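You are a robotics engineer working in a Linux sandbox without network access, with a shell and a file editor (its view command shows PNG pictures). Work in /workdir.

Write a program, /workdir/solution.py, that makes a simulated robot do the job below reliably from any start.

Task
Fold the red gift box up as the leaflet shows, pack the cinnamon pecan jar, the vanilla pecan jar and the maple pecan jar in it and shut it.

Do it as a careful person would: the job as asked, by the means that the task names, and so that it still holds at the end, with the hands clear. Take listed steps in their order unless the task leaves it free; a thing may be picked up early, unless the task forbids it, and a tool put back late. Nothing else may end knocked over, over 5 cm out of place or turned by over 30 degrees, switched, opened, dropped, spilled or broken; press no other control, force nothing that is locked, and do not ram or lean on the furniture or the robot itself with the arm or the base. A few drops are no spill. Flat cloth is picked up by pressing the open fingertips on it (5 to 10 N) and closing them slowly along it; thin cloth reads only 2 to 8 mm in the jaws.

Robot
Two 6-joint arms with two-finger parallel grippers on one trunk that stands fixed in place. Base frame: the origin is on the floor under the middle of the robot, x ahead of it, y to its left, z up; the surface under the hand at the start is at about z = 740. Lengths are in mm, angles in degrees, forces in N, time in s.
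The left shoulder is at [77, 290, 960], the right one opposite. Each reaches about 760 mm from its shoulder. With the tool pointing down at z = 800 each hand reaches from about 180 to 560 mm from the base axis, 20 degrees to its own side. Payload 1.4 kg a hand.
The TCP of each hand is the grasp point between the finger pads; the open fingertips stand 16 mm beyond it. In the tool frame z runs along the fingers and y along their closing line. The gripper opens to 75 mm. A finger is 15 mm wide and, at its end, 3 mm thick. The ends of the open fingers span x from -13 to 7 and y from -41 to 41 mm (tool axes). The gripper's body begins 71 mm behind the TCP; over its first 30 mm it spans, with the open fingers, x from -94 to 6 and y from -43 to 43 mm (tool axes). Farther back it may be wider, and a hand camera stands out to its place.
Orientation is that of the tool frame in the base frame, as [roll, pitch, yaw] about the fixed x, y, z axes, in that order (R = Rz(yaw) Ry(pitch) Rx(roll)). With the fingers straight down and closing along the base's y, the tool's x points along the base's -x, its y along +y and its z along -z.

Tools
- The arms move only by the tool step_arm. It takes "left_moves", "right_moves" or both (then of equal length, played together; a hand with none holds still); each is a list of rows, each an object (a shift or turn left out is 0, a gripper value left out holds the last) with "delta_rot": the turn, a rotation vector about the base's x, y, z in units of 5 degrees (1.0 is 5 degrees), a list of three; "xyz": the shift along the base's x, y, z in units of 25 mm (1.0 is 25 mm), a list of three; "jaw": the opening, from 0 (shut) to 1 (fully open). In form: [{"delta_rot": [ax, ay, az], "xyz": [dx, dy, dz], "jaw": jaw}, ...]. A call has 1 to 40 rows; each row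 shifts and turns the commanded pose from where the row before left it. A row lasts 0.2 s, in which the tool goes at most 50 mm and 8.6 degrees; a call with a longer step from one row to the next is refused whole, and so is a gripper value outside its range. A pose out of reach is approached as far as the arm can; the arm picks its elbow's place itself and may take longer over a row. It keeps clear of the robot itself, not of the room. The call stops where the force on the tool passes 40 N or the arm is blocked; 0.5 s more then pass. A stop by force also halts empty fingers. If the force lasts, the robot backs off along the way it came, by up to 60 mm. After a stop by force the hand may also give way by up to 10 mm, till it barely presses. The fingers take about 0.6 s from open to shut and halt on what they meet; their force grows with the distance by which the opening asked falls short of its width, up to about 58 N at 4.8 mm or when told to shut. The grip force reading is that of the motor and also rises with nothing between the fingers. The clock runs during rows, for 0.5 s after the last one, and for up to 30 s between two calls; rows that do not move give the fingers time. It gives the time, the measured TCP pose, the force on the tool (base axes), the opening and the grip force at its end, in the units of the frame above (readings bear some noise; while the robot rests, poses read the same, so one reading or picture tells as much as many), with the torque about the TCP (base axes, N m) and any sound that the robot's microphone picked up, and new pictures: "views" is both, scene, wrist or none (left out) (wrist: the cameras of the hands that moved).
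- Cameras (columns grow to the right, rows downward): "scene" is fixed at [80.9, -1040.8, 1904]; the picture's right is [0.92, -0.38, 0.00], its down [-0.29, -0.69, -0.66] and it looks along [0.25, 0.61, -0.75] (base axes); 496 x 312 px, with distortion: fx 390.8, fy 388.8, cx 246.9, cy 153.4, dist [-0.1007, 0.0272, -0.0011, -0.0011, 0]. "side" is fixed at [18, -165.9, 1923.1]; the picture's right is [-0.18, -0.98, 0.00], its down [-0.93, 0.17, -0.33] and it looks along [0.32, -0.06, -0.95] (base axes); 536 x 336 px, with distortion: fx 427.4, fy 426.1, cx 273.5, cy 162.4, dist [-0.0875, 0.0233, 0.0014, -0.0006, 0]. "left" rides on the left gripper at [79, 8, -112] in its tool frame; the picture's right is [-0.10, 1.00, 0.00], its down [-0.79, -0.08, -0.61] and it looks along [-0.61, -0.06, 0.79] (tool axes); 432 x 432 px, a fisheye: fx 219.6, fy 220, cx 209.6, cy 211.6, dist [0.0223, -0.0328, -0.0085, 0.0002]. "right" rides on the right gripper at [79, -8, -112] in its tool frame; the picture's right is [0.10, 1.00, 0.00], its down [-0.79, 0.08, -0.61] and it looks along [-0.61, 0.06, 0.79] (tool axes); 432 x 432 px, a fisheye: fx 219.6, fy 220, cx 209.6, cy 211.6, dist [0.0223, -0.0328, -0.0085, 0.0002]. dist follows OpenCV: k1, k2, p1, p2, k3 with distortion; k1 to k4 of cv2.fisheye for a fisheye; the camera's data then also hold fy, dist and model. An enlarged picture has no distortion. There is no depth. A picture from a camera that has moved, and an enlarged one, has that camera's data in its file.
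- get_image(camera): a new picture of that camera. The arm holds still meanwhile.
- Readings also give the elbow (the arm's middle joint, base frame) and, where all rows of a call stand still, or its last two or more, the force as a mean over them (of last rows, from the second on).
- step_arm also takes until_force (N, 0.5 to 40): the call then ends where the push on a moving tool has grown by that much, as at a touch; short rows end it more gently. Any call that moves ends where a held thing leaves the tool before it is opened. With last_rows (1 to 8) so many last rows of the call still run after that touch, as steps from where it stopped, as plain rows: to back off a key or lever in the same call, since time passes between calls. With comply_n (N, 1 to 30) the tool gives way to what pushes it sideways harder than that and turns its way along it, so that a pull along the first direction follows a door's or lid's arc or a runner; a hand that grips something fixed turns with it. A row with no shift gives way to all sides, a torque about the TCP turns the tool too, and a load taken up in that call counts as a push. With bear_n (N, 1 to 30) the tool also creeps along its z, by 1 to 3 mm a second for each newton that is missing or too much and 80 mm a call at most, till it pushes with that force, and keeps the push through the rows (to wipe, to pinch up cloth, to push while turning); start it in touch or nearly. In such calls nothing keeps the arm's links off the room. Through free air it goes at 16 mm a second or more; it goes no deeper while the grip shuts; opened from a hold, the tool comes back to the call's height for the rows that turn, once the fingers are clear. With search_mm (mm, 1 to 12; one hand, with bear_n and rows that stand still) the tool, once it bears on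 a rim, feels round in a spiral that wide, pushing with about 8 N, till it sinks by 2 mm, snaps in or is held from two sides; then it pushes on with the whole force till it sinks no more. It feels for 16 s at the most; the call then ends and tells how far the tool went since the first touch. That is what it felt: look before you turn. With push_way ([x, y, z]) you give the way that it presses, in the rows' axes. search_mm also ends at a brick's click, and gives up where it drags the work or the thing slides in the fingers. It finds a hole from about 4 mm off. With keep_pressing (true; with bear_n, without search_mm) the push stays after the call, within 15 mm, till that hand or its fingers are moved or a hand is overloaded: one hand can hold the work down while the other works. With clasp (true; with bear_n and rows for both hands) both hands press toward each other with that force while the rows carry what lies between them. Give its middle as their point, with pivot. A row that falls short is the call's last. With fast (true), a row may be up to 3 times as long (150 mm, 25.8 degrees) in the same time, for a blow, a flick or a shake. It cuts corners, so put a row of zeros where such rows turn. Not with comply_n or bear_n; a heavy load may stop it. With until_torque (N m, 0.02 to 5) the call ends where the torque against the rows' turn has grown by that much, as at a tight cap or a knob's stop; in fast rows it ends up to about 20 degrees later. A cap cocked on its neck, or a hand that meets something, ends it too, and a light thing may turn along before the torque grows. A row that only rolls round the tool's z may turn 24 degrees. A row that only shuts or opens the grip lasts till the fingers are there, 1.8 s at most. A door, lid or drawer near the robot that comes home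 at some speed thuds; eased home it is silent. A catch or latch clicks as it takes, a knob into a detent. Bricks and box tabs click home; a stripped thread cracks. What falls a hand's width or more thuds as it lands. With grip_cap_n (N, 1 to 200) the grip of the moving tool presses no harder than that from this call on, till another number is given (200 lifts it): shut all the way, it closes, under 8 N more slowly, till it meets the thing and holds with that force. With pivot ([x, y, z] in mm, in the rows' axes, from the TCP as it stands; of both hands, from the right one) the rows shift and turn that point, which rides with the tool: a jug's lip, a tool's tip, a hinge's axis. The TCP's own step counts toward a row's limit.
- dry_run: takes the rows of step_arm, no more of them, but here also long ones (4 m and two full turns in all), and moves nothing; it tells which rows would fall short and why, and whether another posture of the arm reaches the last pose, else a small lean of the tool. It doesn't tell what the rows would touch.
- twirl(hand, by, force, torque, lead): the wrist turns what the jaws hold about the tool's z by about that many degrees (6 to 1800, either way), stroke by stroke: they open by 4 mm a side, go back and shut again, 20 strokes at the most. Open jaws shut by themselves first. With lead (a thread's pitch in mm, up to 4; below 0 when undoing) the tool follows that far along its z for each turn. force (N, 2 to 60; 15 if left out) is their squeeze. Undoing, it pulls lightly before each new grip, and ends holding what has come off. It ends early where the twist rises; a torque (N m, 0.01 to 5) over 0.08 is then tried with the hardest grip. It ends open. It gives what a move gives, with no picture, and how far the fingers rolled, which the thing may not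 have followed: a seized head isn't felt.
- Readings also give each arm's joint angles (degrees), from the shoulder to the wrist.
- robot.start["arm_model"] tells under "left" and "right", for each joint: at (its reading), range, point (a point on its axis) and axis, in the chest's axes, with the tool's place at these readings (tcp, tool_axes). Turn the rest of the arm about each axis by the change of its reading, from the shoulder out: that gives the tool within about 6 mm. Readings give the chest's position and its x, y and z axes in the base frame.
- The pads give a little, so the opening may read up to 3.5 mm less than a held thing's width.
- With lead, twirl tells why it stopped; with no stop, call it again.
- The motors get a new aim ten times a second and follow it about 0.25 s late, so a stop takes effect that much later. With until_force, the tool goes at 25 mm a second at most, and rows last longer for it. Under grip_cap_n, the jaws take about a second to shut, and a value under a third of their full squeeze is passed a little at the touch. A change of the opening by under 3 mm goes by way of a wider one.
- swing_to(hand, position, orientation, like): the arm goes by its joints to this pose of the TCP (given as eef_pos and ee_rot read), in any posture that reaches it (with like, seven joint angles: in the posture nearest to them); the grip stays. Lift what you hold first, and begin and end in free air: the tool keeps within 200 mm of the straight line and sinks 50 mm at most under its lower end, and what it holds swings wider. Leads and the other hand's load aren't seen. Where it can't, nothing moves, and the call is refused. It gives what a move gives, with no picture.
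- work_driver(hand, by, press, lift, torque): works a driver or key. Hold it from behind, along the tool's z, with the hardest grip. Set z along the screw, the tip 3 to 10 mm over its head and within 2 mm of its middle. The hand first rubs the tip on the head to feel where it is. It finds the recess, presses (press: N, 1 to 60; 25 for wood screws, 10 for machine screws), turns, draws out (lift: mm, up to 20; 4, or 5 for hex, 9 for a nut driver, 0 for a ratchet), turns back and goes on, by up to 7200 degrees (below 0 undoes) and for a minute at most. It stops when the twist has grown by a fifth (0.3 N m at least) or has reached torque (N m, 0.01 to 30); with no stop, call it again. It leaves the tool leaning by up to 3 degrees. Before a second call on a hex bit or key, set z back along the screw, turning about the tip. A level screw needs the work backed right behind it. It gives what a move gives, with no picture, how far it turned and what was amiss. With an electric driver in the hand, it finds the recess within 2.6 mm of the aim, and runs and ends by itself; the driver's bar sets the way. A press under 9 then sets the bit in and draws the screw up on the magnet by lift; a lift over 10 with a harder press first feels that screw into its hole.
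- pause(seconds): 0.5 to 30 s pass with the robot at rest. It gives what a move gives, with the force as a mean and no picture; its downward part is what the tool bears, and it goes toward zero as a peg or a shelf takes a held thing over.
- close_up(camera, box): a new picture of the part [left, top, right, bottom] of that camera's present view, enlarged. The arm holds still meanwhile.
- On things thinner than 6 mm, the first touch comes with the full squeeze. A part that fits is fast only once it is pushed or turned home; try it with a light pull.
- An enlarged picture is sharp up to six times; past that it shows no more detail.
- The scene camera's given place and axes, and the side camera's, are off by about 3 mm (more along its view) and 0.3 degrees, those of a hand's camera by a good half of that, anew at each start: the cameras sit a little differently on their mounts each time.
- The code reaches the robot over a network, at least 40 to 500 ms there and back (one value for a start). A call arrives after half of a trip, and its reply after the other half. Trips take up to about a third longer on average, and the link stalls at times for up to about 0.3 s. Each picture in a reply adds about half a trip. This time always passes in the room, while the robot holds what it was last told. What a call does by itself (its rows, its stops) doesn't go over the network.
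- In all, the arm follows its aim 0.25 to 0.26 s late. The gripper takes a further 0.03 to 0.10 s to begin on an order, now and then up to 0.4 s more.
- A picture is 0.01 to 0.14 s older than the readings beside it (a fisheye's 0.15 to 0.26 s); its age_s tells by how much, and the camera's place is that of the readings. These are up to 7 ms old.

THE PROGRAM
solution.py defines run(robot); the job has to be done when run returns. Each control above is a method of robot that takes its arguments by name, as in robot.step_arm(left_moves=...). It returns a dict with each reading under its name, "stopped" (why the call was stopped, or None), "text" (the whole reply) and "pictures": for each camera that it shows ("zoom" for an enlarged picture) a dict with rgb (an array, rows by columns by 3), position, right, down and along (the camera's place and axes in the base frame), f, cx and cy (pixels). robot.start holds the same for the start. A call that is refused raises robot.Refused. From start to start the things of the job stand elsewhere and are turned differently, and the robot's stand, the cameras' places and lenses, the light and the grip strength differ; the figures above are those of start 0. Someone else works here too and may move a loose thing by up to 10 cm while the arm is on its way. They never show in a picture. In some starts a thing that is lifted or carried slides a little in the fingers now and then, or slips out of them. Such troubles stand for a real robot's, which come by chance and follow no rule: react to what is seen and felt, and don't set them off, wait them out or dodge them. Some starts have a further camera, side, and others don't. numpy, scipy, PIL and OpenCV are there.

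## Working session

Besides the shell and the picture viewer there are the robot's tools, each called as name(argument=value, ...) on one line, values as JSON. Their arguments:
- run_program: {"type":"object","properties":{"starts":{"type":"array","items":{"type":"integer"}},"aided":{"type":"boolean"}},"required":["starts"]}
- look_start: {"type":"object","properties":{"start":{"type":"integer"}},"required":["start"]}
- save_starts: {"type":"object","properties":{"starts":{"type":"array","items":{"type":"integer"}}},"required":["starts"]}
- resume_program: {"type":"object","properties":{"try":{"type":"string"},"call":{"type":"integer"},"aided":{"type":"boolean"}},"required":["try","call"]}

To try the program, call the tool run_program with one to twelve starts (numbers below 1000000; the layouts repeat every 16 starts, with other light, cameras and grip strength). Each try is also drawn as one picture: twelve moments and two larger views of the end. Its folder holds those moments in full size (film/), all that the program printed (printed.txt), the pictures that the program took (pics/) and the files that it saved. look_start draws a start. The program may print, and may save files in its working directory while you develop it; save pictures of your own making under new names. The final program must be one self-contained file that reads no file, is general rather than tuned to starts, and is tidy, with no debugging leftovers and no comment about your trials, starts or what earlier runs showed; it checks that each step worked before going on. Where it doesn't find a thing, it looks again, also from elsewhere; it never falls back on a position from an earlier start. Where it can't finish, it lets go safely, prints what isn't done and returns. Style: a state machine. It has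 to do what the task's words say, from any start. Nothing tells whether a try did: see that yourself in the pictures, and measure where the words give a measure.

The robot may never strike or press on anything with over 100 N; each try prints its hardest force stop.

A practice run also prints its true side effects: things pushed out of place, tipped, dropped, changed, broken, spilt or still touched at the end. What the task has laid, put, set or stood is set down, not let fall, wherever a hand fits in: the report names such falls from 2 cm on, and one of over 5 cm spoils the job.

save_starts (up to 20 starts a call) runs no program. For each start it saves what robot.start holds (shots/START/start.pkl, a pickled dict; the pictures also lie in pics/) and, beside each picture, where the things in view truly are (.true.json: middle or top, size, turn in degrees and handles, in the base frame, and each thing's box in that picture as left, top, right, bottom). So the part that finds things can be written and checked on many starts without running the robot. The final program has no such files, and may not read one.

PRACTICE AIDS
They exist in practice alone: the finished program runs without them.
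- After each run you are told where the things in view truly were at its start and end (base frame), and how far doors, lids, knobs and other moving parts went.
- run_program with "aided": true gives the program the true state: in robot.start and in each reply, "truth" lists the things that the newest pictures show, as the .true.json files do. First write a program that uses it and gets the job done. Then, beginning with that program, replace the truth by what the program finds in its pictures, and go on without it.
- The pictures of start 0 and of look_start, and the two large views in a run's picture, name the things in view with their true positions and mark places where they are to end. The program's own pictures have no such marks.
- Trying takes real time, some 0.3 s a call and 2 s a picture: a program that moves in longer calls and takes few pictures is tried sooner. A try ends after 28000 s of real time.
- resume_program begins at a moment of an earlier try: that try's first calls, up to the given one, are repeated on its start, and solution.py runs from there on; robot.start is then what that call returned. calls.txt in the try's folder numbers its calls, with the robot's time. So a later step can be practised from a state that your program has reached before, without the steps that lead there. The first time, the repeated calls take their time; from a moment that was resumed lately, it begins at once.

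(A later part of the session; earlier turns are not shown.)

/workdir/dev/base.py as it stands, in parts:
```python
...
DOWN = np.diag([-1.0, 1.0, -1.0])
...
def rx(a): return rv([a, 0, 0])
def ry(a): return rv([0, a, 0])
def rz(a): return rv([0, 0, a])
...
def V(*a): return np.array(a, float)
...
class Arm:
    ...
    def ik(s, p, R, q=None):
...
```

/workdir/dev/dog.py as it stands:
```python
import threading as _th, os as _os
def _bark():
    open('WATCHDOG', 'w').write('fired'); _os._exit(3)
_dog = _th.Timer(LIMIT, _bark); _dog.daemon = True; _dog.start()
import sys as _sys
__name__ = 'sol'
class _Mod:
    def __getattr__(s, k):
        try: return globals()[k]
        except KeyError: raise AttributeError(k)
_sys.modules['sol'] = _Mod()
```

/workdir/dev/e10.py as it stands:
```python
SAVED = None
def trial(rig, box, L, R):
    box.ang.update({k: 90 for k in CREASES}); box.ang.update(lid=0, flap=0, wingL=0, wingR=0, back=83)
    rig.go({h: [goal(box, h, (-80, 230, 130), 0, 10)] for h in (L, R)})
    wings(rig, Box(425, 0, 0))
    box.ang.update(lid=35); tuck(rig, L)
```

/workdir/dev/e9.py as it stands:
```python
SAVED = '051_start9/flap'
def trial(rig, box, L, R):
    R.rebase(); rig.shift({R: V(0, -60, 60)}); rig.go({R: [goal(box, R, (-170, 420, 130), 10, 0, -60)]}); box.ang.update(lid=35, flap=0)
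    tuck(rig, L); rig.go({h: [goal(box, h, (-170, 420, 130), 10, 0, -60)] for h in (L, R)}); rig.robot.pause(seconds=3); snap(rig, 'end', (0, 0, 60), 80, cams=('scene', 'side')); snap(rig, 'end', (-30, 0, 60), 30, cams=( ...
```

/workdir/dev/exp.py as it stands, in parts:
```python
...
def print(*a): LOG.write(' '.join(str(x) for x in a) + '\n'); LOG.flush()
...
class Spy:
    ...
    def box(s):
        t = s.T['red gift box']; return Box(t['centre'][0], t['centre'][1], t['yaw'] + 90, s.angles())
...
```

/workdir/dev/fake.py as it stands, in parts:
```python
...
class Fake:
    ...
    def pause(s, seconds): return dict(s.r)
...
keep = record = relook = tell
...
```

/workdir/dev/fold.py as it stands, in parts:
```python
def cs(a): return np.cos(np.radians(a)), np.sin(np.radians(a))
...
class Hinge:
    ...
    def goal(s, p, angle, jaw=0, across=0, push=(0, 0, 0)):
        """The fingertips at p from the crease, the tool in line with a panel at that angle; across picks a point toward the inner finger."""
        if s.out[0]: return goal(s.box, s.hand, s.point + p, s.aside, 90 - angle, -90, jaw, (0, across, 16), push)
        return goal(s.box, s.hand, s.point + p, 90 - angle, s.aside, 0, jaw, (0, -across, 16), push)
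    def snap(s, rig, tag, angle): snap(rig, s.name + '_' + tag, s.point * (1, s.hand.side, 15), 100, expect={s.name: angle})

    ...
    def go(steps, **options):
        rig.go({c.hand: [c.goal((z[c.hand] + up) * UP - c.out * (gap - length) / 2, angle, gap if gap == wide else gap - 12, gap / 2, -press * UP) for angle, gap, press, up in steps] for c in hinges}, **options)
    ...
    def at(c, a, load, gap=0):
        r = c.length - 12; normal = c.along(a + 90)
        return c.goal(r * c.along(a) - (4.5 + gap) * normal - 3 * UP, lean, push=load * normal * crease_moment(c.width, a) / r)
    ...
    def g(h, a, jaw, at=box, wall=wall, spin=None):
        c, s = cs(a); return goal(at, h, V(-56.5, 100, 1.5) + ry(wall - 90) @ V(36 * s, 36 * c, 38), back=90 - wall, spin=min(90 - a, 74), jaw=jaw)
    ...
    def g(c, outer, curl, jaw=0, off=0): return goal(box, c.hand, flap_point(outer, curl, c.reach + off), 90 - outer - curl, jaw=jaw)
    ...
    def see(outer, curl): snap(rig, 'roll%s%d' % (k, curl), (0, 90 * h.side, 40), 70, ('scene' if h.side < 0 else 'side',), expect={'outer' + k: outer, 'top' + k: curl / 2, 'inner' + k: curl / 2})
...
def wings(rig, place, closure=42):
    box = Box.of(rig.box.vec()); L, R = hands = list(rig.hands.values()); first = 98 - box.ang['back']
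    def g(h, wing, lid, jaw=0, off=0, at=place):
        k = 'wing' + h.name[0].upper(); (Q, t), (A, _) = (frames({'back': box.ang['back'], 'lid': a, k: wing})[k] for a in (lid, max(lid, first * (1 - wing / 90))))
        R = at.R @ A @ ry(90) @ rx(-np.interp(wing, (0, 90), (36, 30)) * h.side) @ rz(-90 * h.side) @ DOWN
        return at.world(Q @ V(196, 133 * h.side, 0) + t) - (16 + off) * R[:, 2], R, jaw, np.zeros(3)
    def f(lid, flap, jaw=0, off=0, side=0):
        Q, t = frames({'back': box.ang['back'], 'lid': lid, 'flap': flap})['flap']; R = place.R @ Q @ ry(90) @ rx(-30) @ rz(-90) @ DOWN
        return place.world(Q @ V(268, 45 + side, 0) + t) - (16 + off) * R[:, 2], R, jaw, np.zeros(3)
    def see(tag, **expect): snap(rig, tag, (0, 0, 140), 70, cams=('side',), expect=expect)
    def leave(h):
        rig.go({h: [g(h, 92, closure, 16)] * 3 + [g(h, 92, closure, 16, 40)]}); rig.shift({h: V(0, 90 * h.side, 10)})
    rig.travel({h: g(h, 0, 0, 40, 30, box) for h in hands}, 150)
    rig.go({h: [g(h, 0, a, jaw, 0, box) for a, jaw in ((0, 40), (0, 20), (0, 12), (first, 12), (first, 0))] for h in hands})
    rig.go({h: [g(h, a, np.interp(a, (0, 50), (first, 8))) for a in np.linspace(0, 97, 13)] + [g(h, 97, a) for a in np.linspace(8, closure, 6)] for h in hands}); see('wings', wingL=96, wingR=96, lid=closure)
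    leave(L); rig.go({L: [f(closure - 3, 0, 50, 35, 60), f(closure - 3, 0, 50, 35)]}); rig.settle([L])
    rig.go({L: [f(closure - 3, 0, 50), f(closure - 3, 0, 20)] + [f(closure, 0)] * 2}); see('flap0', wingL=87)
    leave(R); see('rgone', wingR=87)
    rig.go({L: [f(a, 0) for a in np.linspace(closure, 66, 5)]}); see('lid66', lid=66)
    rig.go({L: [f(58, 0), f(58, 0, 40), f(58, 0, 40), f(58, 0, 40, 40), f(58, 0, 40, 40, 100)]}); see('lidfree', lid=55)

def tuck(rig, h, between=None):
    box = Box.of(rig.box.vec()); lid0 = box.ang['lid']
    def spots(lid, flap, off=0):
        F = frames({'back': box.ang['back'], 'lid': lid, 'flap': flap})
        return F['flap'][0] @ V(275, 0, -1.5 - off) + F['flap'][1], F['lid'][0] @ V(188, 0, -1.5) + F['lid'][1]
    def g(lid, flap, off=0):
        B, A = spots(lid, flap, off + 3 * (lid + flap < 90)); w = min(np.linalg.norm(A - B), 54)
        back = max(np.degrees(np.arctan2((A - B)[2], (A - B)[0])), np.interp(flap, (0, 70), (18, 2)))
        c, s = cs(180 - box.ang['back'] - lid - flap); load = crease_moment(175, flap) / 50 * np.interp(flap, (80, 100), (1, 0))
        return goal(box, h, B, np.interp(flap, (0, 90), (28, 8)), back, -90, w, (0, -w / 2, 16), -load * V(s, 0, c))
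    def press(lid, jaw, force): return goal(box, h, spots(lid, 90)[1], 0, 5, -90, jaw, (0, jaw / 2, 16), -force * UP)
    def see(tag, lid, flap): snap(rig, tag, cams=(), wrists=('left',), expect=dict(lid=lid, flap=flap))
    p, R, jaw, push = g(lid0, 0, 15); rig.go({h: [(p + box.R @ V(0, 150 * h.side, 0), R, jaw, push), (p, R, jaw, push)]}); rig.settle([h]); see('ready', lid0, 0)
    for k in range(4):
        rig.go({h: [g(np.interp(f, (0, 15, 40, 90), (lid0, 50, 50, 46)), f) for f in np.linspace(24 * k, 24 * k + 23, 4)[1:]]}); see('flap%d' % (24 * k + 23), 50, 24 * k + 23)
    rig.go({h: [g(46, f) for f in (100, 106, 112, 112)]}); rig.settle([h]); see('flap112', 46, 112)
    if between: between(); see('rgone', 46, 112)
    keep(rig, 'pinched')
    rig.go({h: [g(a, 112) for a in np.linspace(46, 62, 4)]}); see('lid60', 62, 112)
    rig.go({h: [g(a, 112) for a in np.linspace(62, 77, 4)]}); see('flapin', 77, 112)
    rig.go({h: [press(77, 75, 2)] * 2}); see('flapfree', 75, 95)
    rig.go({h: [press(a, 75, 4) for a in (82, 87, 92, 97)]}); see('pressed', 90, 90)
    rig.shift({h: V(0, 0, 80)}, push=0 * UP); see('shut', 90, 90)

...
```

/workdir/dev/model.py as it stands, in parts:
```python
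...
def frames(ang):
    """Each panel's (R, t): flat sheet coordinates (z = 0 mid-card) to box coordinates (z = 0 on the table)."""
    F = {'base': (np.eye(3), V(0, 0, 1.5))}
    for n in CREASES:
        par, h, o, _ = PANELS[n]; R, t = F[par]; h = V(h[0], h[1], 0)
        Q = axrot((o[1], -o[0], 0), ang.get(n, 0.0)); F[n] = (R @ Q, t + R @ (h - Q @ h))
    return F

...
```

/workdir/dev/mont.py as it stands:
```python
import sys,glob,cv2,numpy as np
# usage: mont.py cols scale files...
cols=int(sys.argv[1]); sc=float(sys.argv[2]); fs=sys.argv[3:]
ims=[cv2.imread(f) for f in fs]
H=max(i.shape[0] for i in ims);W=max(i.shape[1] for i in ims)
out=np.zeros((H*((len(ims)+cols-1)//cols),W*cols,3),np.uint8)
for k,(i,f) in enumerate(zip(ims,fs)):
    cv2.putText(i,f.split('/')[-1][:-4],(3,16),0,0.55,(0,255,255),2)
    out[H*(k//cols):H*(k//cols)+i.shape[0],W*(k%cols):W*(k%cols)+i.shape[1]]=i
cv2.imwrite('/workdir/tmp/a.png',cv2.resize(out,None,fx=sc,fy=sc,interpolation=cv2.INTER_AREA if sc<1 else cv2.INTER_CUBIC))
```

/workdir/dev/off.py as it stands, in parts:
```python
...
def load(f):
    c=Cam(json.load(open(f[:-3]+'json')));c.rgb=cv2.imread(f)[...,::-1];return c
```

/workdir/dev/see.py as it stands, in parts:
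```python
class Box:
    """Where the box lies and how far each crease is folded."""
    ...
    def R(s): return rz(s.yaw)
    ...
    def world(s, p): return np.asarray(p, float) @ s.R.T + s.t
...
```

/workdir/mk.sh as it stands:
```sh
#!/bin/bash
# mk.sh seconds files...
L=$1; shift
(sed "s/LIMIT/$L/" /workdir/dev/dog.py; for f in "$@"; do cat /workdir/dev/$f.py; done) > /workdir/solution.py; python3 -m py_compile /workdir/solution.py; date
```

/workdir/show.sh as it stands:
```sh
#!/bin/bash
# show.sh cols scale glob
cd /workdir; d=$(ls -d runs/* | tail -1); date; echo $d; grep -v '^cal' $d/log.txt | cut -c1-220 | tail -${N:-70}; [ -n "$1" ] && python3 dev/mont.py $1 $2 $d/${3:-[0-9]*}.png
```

resume_program(try="051_start9", call=380, aided=true)

```text
start 9: the program ran to its end; ended at 667 s after 36 calls; force stops 0; side effects: none; picture: runs/053_start9/film.png
truly, at the start (base frame, mm): red gift box middle [388.0, 30.0, 741.0], turned -82.0 degrees; cinnamon pecan jar middle [518.0, 240.0, 761.0], turned -59.0 degrees; red gift box inside top [392.0, 31.0, 743.0], turned -82.0 degrees; vanilla pecan jar middle [604.0, 217.0, 761.0], turned 11.0 degrees; maple pecan jar middle [361.0, -273.0, 761.0], turned -90.0 degrees; red gift box right front ear middle [319.0, -106.0, 741.0], turned to -0.0 degrees (shut 90.0, open 0.0); red gift box right outer wall middle [407.0, -104.0, 741.0], turned to -0.0 degrees (shut 90.0, open 0.0); red gift box front wall middle [300.0, 18.0, 741.0], turned to 0.0 degrees (shut 90.0, open 0.0); red gift box right wall top middle [412.0, -140.0, 741.0], turned to 0.0 degrees (shut 90.0, open 0.0); red gift box right inner wall middle [417.0, -175.0, 741.0], turned to 0.0 degrees (shut 90.0, open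 0.0); red gift box right back ear middle [492.0, -81.0, 741.0], turned to 0.0 degrees (shut 90.0, open 0.0); large flame ring middle [355.0, 380.0, 749.0], turned -81.0 degrees; red gift box back wall middle [476.0, 43.0, 741.0], turned to -0.0 degrees (shut 90.0, open 0.0); red gift box left front ear middle [284.0, 142.0, 741.0], turned to -0.0 degrees (shut 90.0, open 0.0); red gift box left outer wall middle [369.0, 165.0, 741.0], turned to -0.0 degrees (shut 90.0, open 0.0); red gift box right lid wing middle [579.0, -60.0, 741.0], turned to 0.0 degrees (shut 90.0, open 0.0)
truly, at the end (base frame, mm): red gift box middle [404.0, 0.0, 741.0], turned -84.0 degrees; cinnamon pecan jar middle [407.0, -54.0, 764.0], turned -104.0 degrees; red gift box inside top [408.0, 0.0, 743.0], turned -84.0 degrees; vanilla pecan jar middle [396.0, 0.0, 764.0], turned -53.0 degrees; maple pecan jar middle [396.0, 54.0, 764.0], turned -72.0 degrees; large flame ring middle [355.0, 380.0, 749.0], turned -81.0 degrees; ramekin middle [495.0, -320.0, 763.0], turned -86.0 degrees; red gift box left wall top middle [394.0, 100.0, 807.0], turned to 78.4 degrees (shut 90.0, open 0.0); red gift box left outer wall middle [394.0, 103.0, 774.0], turned to 89.7 degrees (shut 90.0, open 0.0); red gift box right wall top middle [414.0, -100.0, 807.0], turned to 80.9 degrees (shut 90.0, open 0.0); red gift box left lid wing middle [399.0, 92.0, 807.0], turned to 88.5 degrees (shut 90.0, open 0.0); red gift box left inner wall middle [394.0, 96.0, 776.0], turned to 100.9 degrees (shut 90.0, open 0.0); red gift box right outer wall middle [415.0, -103.0, 774.0], turned to 89.6 degrees (shut 90.0, open 0.0); red gift box right lid wing middle [418.0, -92.0, 807.0], turned to 88.5 degrees (shut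 90.0, open 0.0); red gift box left back ear middle [429.0, 103.0, 775.0], turned to 89.6 degrees (shut 90.0, open 0.0); red gift box tuck flap middle [342.0, -6.0, 863.0], turned to -0.9 degrees (shut 90.0, open 0.0)
truly, parts that move: red gift box right front ear turns from 90 (shut) to 0 (open) degrees: -0 at the start, -0 to 89.5 on the way, 89.5 at the end; red gift box right outer wall turns from 90 (shut) to 0 (open) degrees: -0 at the start, -0 to 89.6 on the way, 89.6 at the end; red gift box front wall turns from 90 (shut) to 0 (open) degrees: 0 at the start, 0 to 88.9 on the way, 88.8 at the end; red gift box right wall top turns from 90 (shut) to 0 (open) degrees: 0 at the start, 0 to 80.9 on the way, 80.9 at the end; red gift box right inner wall turns from 90 (shut) to 0 (open) degrees: 0 at the start, 0 to 98.4 on the way, 98.4 at the end; red gift box right back ear turns from 90 (shut) to 0 (open) degrees: 0 at the start, 0 to 0 on the way, 0 at the end; red gift box back wall turns from 90 (shut) to 0 (open) degrees: -0 at the start, -0 to 84.7 on the way, 83.1 at the end; red gift box left front ear turns from 90 (shut) to 0 (open) degrees: -0 at the start, -0 to 89.5 on the way, 89.5 at the end
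```

```bash
cd /workdir && ./show.sh 5 0.7 | sed 's/ \(bear\|fear\|inner\|outer\|top\)[LR]=[0-9]*//g'
```

```text
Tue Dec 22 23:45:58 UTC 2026
runs/053_start9
   ready | l 29,4,218 e 0,0,1 F 3,-1,1 o53 | r -167,-423,123 e 3,-3,-7 F 1,0,0 o0
# 388 ready t 632.4 box 423 -4 741 0 0 back=84 front=87 lid=34 wingL=86 wingR=86
   flap23 | l -25,1,175 e 2,0,4 F -2,2,0 o53
# 390 flap23 t 634.7 box 423 -4 743 0 2 back=84 flap=2 front=87 lid=55 wingL=88 wingR=88
   flap47 | l -30,0,152 e 0,0,2 F -3,3,0 o53
# 392 flap47 t 636.7 box 423 -4 741 0 0 back=84 flap=3 front=87 lid=64 wingL=88 wingR=88
   flap71 | l -23,-1,134 e 1,0,1 F -4,3,0 o53
# 394 flap71 t 638.6 box 423 -4 741 0 0 back=84 flap=2 front=87 lid=68 wingL=88 wingR=88
   flap95 | l -13,-1,124 e 0,0,3 F -3,3,2 o53
# 396 flap95 t 640.6 box 423 -4 741 0 0 back=84 flap=2 front=87 lid=71 wingL=88 wingR=88
   flap112 | l -5,0,115 e 0,0,1 F -4,3,1 o50
# 401 flap112 t 646.3 box 423 -4 741 0 0 back=84 front=87 lid=74 wingL=88 wingR=88
KEEP pinched 401
   lid60 | l -8,-3,97 e 8,-3,3 F 2,-3,1 o50
# 403 lid60 t 648.4 box 423 -4 741 0 0 back=84 front=87 lid=89 wingL=88 wingR=88
   flapin | l -3,-3,91 e 17,-4,19 F -3,0,12 o50
# 405 flapin t 650.5 box 433 -5 741 1 0 back=83 flap=-7 front=88 lid=96 wingL=89 wingR=89
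   flapfree | l -37,-3,88 e 10,-4,3 F -2,3,0 o74
# 407 flapfree t 653.0 box 404 0 741 6 0 back=83 front=88 lid=92 wingL=89 wingR=89
   pressed | l -13,-7,77 e 10,-4,15 F 1,-2,24 o73
# 409 pressed t 655.2 box 404 0 741 6 0 back=83 flap=-4 front=88 lid=96 wingL=89 wingR=89
   shut | l -15,-6,144 e 7,-4,2 F 3,-3,-1 o74
# 411 shut t 657.2 box 404 0 741 6 0 back=83 front=88 lid=72 wingL=88 wingR=88
   end | l -162,418,132 e 8,-2,2 F -1,0,0 o0 | r -171,-421,123 e -1,-1,-7 F -3,1,-1 o0
# 415 end t 661.2 box 404 0 741 6 0 wingL=88 wingR=88
   end
# 416 end t 661.2 box 404 0 741 6 0 wingL=88 wingR=88
```

View /workdir/tmp/a.png

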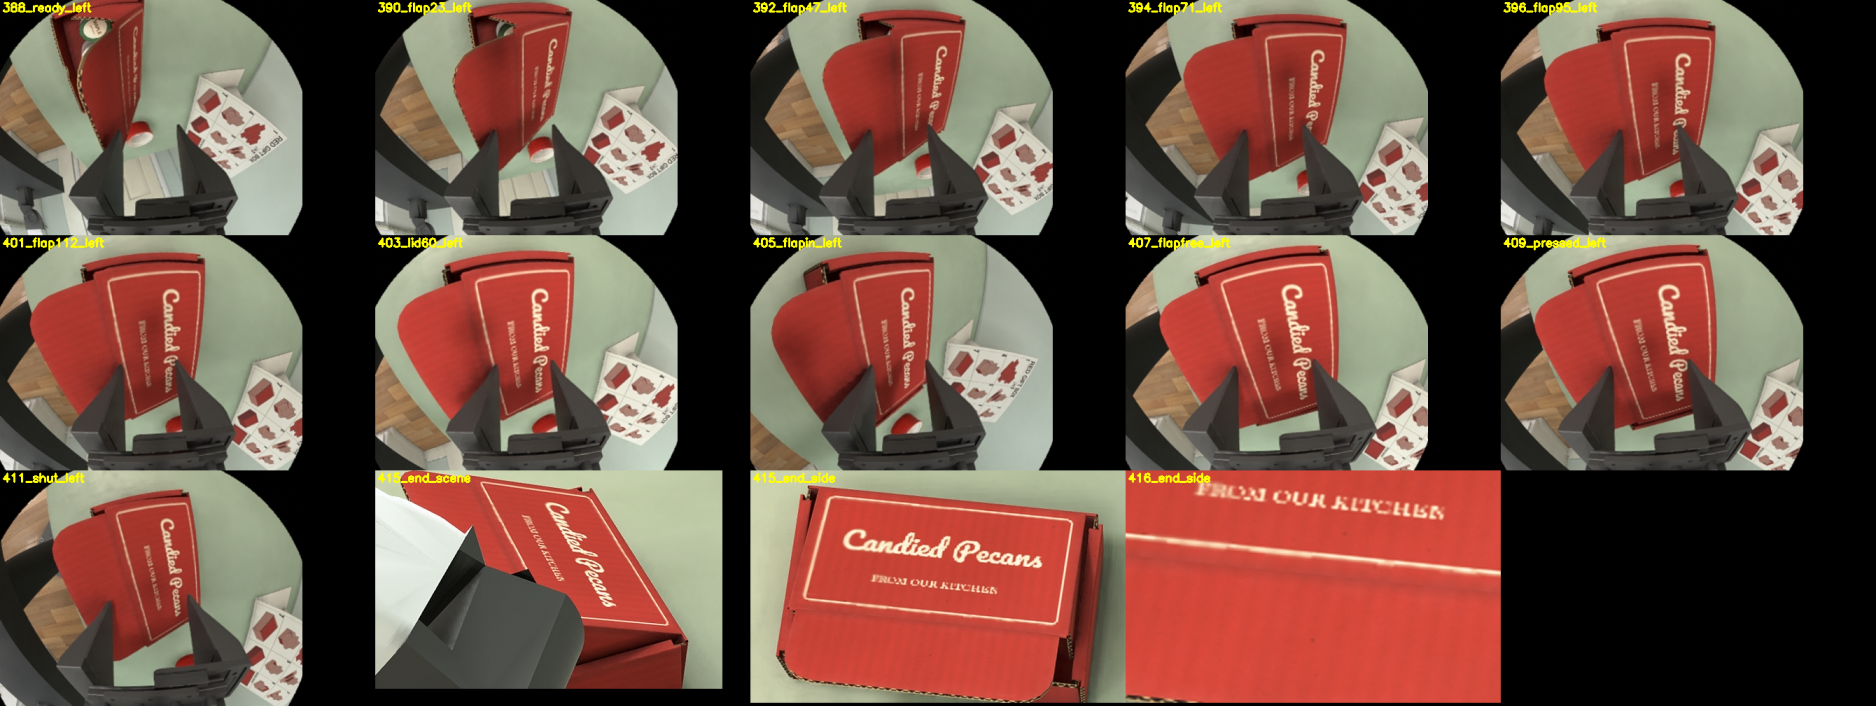

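```bash
cd /workdir; cat > tmp/reach2.py <<'E'
import pickle
for f in 'base model see move'.split(): exec(open('/workdir/dev/%s.py'%f).read())
st=pickle.load(open('/workdir/shots/9/start.pkl','rb')); arm=Arm(st['arm_model']['left'],st['chest position'])
for bx,by,yaw in ((425,0,0),(460,0,0),(500,0,0),(425,0,-30),(460,0,-30),(460,-50,-30)):
  for tilt in (0,15,30,45):
    b=Box(bx,by,yaw); q=arm.at.copy(); best=None
    for flap in range(0,130,4):
        Q,t=frames({'back':84,'lid':35,'flap':flap})['flap']; R=b.R@Q@ry(90)@rx(-tilt)@rz(-90)@DOWN; p=b.world(Q@V(272,30,0)+t)-16*R[:,2]
        q,m=arm.ik(p,R,q)
        if m>1: break
        best=flap,np.round(q)
    print(bx,by,yaw,tilt,best)
E
python3 tmp/reach2.py
```

```text
425 0 0 0 (60, array([ 64.,  44., 133., -85., 154., -88.]))
425 0 0 15 (56, array([ 61.,  35., 145., -83., 136., -84.]))
425 0 0 30 (52, array([ 54.,  27., 154., -83., 114., -82.]))
425 0 0 45 (48, array([ 44.,  22., 159., -81.,  88., -81.]))
460 0 0 0 (60, array([ 59.,  45., 129., -82., 149., -88.]))
460 0 0 15 (56, array([ 55.,  36., 141., -81., 130., -85.]))
460 0 0 30 (52, array([ 48.,  29., 149., -80., 108., -83.]))
460 0 0 45 (52, array([ 39.,  30., 153., -86.,  84., -84.]))
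500 0 0 0 (60, array([ 54.,  47., 123., -79., 144., -89.]))
500 0 0 15 (60, array([ 50.,  44., 134., -87., 125., -89.]))
500 0 0 30 (56, array([ 43.,  37., 142., -85., 103., -86.]))
500 0 0 45 (52, array([ 34.,  32., 145., -81.,  79., -85.]))
425 0 -30 0 (52, array([ 50.,  27., 153., -81., 109., -87.]))
425 0 -30 15 (52, array([ 40.,  26., 157., -85.,  85., -88.]))
425 0 -30 30 (52, array([ 29.,  26., 156., -84.,  59., -90.]))
425 0 -30 45 (52, array([ 20.,  28., 151., -78.,  35., -93.]))
460 0 -30 0 (56, array([ 45.,  35., 148., -87., 104., -89.]))
460 0 -30 15 (52, array([ 35.,  28., 151., -80.,  80., -89.]))
460 0 -30 30 (52, array([ 25.,  29., 149., -78.,  55., -91.]))
460 0 -30 45 (56, array([ 18.,  36., 143., -83.,  33., -92.]))
460 -50 -30 0 (56, array([ 51.,  38., 139., -81., 111., -88.]))
460 -50 -30 15 (56, array([ 43.,  36., 143., -85.,  88., -89.]))
460 -50 -30 30 (56, array([ 34.,  36., 143., -85.,  64., -90.]))
460 -50 -30 45 (56, array([ 26.,  38., 138., -81.,  41., -91.]))
```

```bash
cd /workdir && python3 - <<'E'
s=open('dev/fold.py').read()
a=s.index("    def f(lid, flap, jaw=0, off=0, side=0):"); b=s.index("    def see(tag, **expect)")
s=s[:a]+'''    def f(lid, flap, jaw=0, off=0, side=0, load=0):
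        lag = max(box.ang['back'] + lid + flap - 160, 0); (Q, t), (A, _) = (frames({'back': box.ang['back'], 'lid': lid, 'flap': a})['flap'] for a in (flap, flap - lag))
        R = place.R @ A @ ry(90) @ rx(-20) @ rz(-90) @ DOWN; gap = 20 * cs(lag)[1] + 3 * min(lag / 10, 1); p = Q @ V(272, 30 + side, 0) + t
        return place.world(p - A[:, 2] * -max(gap - 3, 0) / 2) - (16 + off) * R[:, 2], R, jaw + gap, load * place.R @ (.9 * Q[:, 2] - .45 * Q[:, 0])
'''+s[b:]
a=s.index("    rig.go({L: [f(58, 0), f(58"); b=s.index("def tuck(")
s=s[:a]+'''    keep(rig, 'lid66'); rig.go({L: [f(a, 0) for a in np.linspace(66, 38, 4)]})
    for top in (36, 60, 75, 90):
        rig.go({L: [f(38, a, load=np.interp(a, (30, 50, 90), (0, 2, 3.5))) for a in np.linspace(top - (36 if top < 40 else 15), top, 4)]}); snap(rig, 'bend%d' % top, cams=(), wrists=('right',), expect=dict(lid=38, flap=top))
    rig.go({L: [f(38, a) for a in (75, 60, 45)] + [f(38, 45, 35)] * 2 + [f(38, 45, 35, 30), f(38, 25, 35, 40, 120)]}); snap(rig, 'bent', cams=(), wrists=('right', 'left'), expect=dict(lid=38, flap=45)); keep(rig, 'bent')

'''+s[b:]
s=s.replace("lid0 = box.ang['lid']\n","lid0, flap0 = box.ang['lid'], box.ang['flap']\n").replace("g(lid0, 0, 15)","g(lid0, flap0, 15)").replace("see('ready', lid0, 0)","see('ready', lid0, flap0)")
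a=s.index("    for k in range(4):\n        rig.go({h: [g(np.interp(f, (0, 15"); b=s.index("    rig.go({h: [g(46, f)")
s=s[:a]+'''    for a, b in ((flap0, 60), (60, 78), (78, 95)):
        rig.go({h: [g(np.interp(f, (flap0, 70), (lid0, 46)), f) for f in np.linspace(a, b, 4)[1:]]}); see('flap%d' % b, 46, b)
'''+s[b:]
open('dev/fold.py','w').write(s)
open('dev/e9.py','w').write('''SAVED = '047_start9/full'
def trial(rig, box, L, R):
    wings(rig, Box(425, 0, 0))
    tuck(rig, L); rig.go({h: [goal(box, h, (-170, 420, 130), 10, 0, -60)] for h in (L, R)}); rig.robot.pause(seconds=3); snap(rig, 'end', (0, 0, 60), 80, cams=('scene', 'side')); snap(rig, 'end', (-30, 0, 60), 30, cams=('side',))
''')
E
sed -i 's/box.ang.update(lid=35); tuck/tuck/' dev/e10.py;  ./mk.sh 600 base model see move exp fold e10 && python3 dev/fake.py 425 0 0 | tail -22 && ./mk.sh 600 base model see move exp fold e9
```

```text
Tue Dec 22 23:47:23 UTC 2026
wings          t=15  | l:finger-flap 2 z-48..-48, l:finger-wingL 0 z1..16, r:finger-flap 2 z-48..-48, r:finger-wingR 0 z1..16
flap0          t=24 hands=-7(hand/arm) | l:finger-flap 0 z-7..16, r:finger-flap 2 z-48..-48, r:finger-wingR 0 z1..16
rgone          t=27 hands=2(hand/arm) | l:finger-flap 0 z-7..16
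lid66          t=29  | l:finger-flap 0 z-7..16
bend36         t=33  | l:finger-flap 0 z-7..16
bend60         t=35  | l:finger-flap 0 z-4..16
bend75         t=36  | l:finger-flap 0 z-1..16
bend90         t=38  | l:finger-flap 0 z10..16
bent           t=41  | 
ready          t=44  | 
flap60         t=45  | l:finger-flap 3 z16..16
flap78         t=47  | l:finger-lid 0 z13..16, l:finger-flap 0 z13..16
flap95         t=48  | l:finger-lid 0 z10..16, l:finger-flap 0 z13..16
flap112        t=50  | l:finger-lid 0 z13..16, l:finger-flap 0 z13..16
lid60          t=51  | l:finger-lid 0 z13..16, l:finger-flap 0 z13..16
flapin         t=53  | l:finger-front 4 z-1..-1, l:finger-lid 0 z13..16, l:finger-flap 0 z13..16
flapfree       t=55  | l:finger-lid 0 z11..16
pressed        t=56  | l:finger-lid 0 z7..13
shut           t=58  | 
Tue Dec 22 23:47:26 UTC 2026
```

```bash
cd /workdir && sed -i 's/rx(-20) @ rz(-90)/rx(-30) @ rz(-90)/; s/V(272, 30 + side/V(272, 42 + side/' dev/fold.py;  ./mk.sh 600 base model see move exp fold e10 && python3 dev/fake.py 425 0 0 | tail -22 | head -8 && ./mk.sh 600 base model see move exp fold e9
```

```text
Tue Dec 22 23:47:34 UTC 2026
wings          t=15  | l:finger-flap 2 z-48..-48, l:finger-wingL 0 z1..16, r:finger-flap 2 z-48..-48, r:finger-wingR 0 z1..16
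flap0          t=24 hands=20(hand/arm) | l:finger-flap 0 z-10..16, r:finger-flap 2 z-48..-48, r:finger-wingR 0 z1..16
rgone          t=27  | l:finger-flap 0 z-10..16
lid66          t=29  | l:finger-flap 0 z-10..16
bend36         t=33  | l:finger-flap 0 z-10..16
bend60         t=35  | l:finger-flap 0 z-7..16
bend75         t=36  | l:finger-flap 0 z-4..16
bend90         t=38  | l:finger-flap 0 z10..16
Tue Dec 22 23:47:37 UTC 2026
```

resume_program(try="047_start9", call=348, aided=true)

```text
start 9: the program ran to its end; ended at 659 s after 61 calls; force stops 0; side effects: none; picture: runs/054_start9/film.png
truly, at the start (base frame, mm): red gift box middle [388.0, 30.0, 741.0], turned -82.0 degrees; cinnamon pecan jar middle [518.0, 240.0, 761.0], turned -59.0 degrees; red gift box inside top [392.0, 31.0, 743.0], turned -82.0 degrees; vanilla pecan jar middle [604.0, 217.0, 761.0], turned 11.0 degrees; maple pecan jar middle [361.0, -273.0, 761.0], turned -90.0 degrees; red gift box right front ear middle [319.0, -106.0, 741.0], turned to -0.0 degrees (shut 90.0, open 0.0); red gift box right outer wall middle [407.0, -104.0, 741.0], turned to -0.0 degrees (shut 90.0, open 0.0); red gift box front wall middle [300.0, 18.0, 741.0], turned to 0.0 degrees (shut 90.0, open 0.0); red gift box right wall top middle [412.0, -140.0, 741.0], turned to 0.0 degrees (shut 90.0, open 0.0); red gift box right inner wall middle [417.0, -175.0, 741.0], turned to 0.0 degrees (shut 90.0, open 0.0); red gift box right back ear middle [492.0, -81.0, 741.0], turned to 0.0 degrees (shut 90.0, open 0.0); large flame ring middle [355.0, 380.0, 749.0], turned -81.0 degrees; red gift box back wall middle [476.0, 43.0, 741.0], turned to -0.0 degrees (shut 90.0, open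 0.0); red gift box left front ear middle [284.0, 142.0, 741.0], turned to -0.0 degrees (shut 90.0, open 0.0); red gift box left outer wall middle [369.0, 165.0, 741.0], turned to -0.0 degrees (shut 90.0, open 0.0); red gift box right lid wing middle [579.0, -60.0, 741.0], turned to 0.0 degrees (shut 90.0, open 0.0)
truly, at the end (base frame, mm): red gift box middle [432.0, -8.0, 741.0], turned -95.0 degrees; cinnamon pecan jar middle [429.0, -65.0, 764.0], turned -113.0 degrees; red gift box inside top [436.0, -9.0, 743.0], turned -95.0 degrees; vanilla pecan jar middle [429.0, -9.0, 764.0], turned -63.0 degrees; maple pecan jar middle [437.0, 46.0, 764.0], turned -86.0 degrees; large flame ring middle [355.0, 380.0, 749.0], turned -81.0 degrees; ramekin middle [495.0, -320.0, 763.0], turned -86.0 degrees; red gift box right wall top middle [424.0, -108.0, 807.0], turned to 81.1 degrees (shut 90.0, open 0.0); red gift box left wall top middle [440.0, 91.0, 807.0], turned to 78.0 degrees (shut 90.0, open 0.0); red gift box left outer wall middle [440.0, 95.0, 774.0], turned to 89.6 degrees (shut 90.0, open 0.0); red gift box right outer wall middle [424.0, -112.0, 774.0], turned to 89.6 degrees (shut 90.0, open 0.0); red gift box right lid wing middle [428.0, -101.0, 807.0], turned to 88.5 degrees (shut 90.0, open 0.0); red gift box left lid wing middle [443.0, 84.0, 807.0], turned to 88.5 degrees (shut 90.0, open 0.0); red gift box left inner wall middle [440.0, 88.0, 776.0], turned to 101.2 degrees (shut 90.0, open 0.0); red gift box left back ear middle [475.0, 89.0, 775.0], turned to 89.5 degrees (shut 90.0, open 0.0); red gift box tuck flap middle [369.0, -3.0, 862.0], turned to 1.3 degrees (shut 90.0, open 0.0)
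truly, parts that move: red gift box right front ear turns from 90 (shut) to 0 (open) degrees: -0 at the start, -0 to 89.5 on the way, 89.5 at the end; red gift box right outer wall turns from 90 (shut) to 0 (open) degrees: -0 at the start, -0 to 89.6 on the way, 89.6 at the end; red gift box front wall turns from 90 (shut) to 0 (open) degrees: 0 at the start, 0 to 87.4 on the way, 87.2 at the end; red gift box right wall top turns from 90 (shut) to 0 (open) degrees: 0 at the start, 0 to 81.2 on the way, 81.1 at the end; red gift box right inner wall turns from 90 (shut) to 0 (open) degrees: 0 at the start, 0 to 98.2 on the way, 98.2 at the end; red gift box right back ear turns from 90 (shut) to 0 (open) degrees: 0 at the start, 0 to 89.6 on the way, 89.5 at the end; red gift box back wall turns from 90 (shut) to 0 (open) degrees: -0 at the start, -0 to 83.8 on the way, 83.8 at the end; red gift box left front ear turns from 90 (shut) to 0 (open) degrees: -0 at the start, -0 to 89.5 on the way, 89.5 at the end
```

```bash
cd /workdir && ./show.sh 6 0.7 | sed 's/ \(bear\|fear\|inner\|outer\|top\)[LR]=[0-9]*//g'
```

```text
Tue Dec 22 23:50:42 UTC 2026
runs/054_start9
   wings | l -26,88,106 e 0,-1,2 F 1,-1,2 o1 | r -19,-85,109 e 3,0,5 F -1,1,4 o2
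# 355 wings t 585.3 box 424 -6 744 4 1 lid=39 wingL=89 wingR=100
   flap0 | l -11,50,193 e 7,1,4 F 3,1,1 o1 | r -15,-81,106 e 1,-1,2 F -2,-1,2 o2
# 363 flap0 t 598.9 box 425 -4 742 2 0 back=83 flap=4 front=87 lid=38 wingL=86 wingR=97
   rgone | r -53,-175,130 e 2,-1,-1 F 2,2,-1 o15
# 366 rgone t 602.7 box 425 -4 742 2 0 flap=4 lid=38 wingL=86 wingR=86
   lid66 | l -59,47,150 e 4,-1,7 F 1,-2,1 o1
# 368 lid66 t 605.1 box 421 -6 742 -1 0 flap=4 front=87 lid=61 wingL=88 wingR=88
KEEP lid66 368
   bend36 | l -31,44,169 e -4,-4,-8 F -1,0,3 o1
# 371 bend36 t 610.1 box 429 -12 742 -3 1 flap=21 front=87 lid=48 wingL=87 wingR=87
   bend60 | l -40,51,156 e 1,-1,0 F -1,0,4 o10
# 373 bend60 t 612.8 box 436 -13 741 -4 0 flap=13 front=87 lid=55 wingL=88 wingR=88
   bend75 | l -47,53,146 e 1,1,2 F -3,0,5 o15
# 375 bend75 t 614.9 box 442 -14 741 -6 0 flap=12 front=87 lid=59 wingL=88 wingR=88
   bend90 | l -51,54,134 e 1,3,2 F 0,1,2 o19
# 377 bend90 t 617.1 box 448 -15 741 -7 0 flap=12 front=87 lid=63 wingL=88 wingR=88
   bent | l -101,186,203 e 0,0,1 F 1,1,-2 o34
# 380 bent t 621.2 box 444 -12 741 -6 0 flap=7 front=87 lid=47 wingL=87 wingR=87
KEEP bent 380
   ready | l -2,3,199 e 0,0,0 F 0,1,2 o54
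# 383 ready t 627.0 box 444 -12 741 -6 0 back=83 flap=7 front=87 lid=47 wingL=87 wingR=87
   flap60 | l -21,-1,147 e 1,-2,0 F -5,4,0 o54
# 385 flap60 t 629.0 box 444 -12 741 -5 0 back=83 flap=9 front=87 lid=64 wingL=88 wingR=88
   flap78 | l -14,-2,134 e 4,-3,0 F -4,3,1 o54
# 387 flap78 t 631.0 box 444 -12 741 -5 0 back=83 flap=8 front=87 lid=67 wingL=88 wingR=88
   flap95 | l -9,-1,125 e 2,-2,2 F -1,1,3 o54
# 389 flap95 t 632.9 box 444 -12 741 -5 0 back=83 flap=8 front=87 lid=71 wingL=88 wingR=88
   flap112 | l 2,0,117 e 4,-1,0 F 0,0,-1 o51
# 394 flap112 t 638.4 box 444 -12 741 -6 0 back=83 flap=7 front=87 lid=74 wingL=88 wingR=88
KEEP pinched 394
   lid60 | l -6,0,98 e 7,-2,2 F 3,-4,1 o51
# 396 lid60 t 640.5 box 444 -12 741 -6 0 back=83 flap=7 front=87 lid=89 wingL=88 wingR=88
   flapin | l -5,0,90 e 14,-2,15 F -4,1,12 o50
# 398 flapin t 642.7 box 452 -13 741 -6 0 back=83 flap=-8 front=87 lid=96 wingL=89 wingR=89
   flapfree | l -37,0,88 e 7,0,1 F -4,3,1 o75
# 400 flapfree t 645.2 box 432 -8 741 -5 0 back=83 front=87 lid=92 wingL=89 wingR=89
   pressed | l -20,-2,78 e 8,0,14 F 1,-2,23 o74
# 402 pressed t 647.4 box 432 -8 743 -5 1 back=83 front=87 lid=95 wingL=89 wingR=89
   shut | l -23,0,142 e 5,3,-2 F 2,-1,-1 o75
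# 404 shut t 649.3 box 432 -8 741 -5 0 back=83 front=87 lid=72 wingL=88 wingR=88
   end | l -168,424,131 e 2,4,1 F -2,-2,-1 o0 | r -169,-420,132 e 1,0,2 F 0,1,0 o0
# 408 end t 653.4 box 432 -8 741 -5 0 wingL=88 wingR=88
   end
# 409 end t 653.4 box 432 -8 741 -5 0 wingL=88 wingR=88
```

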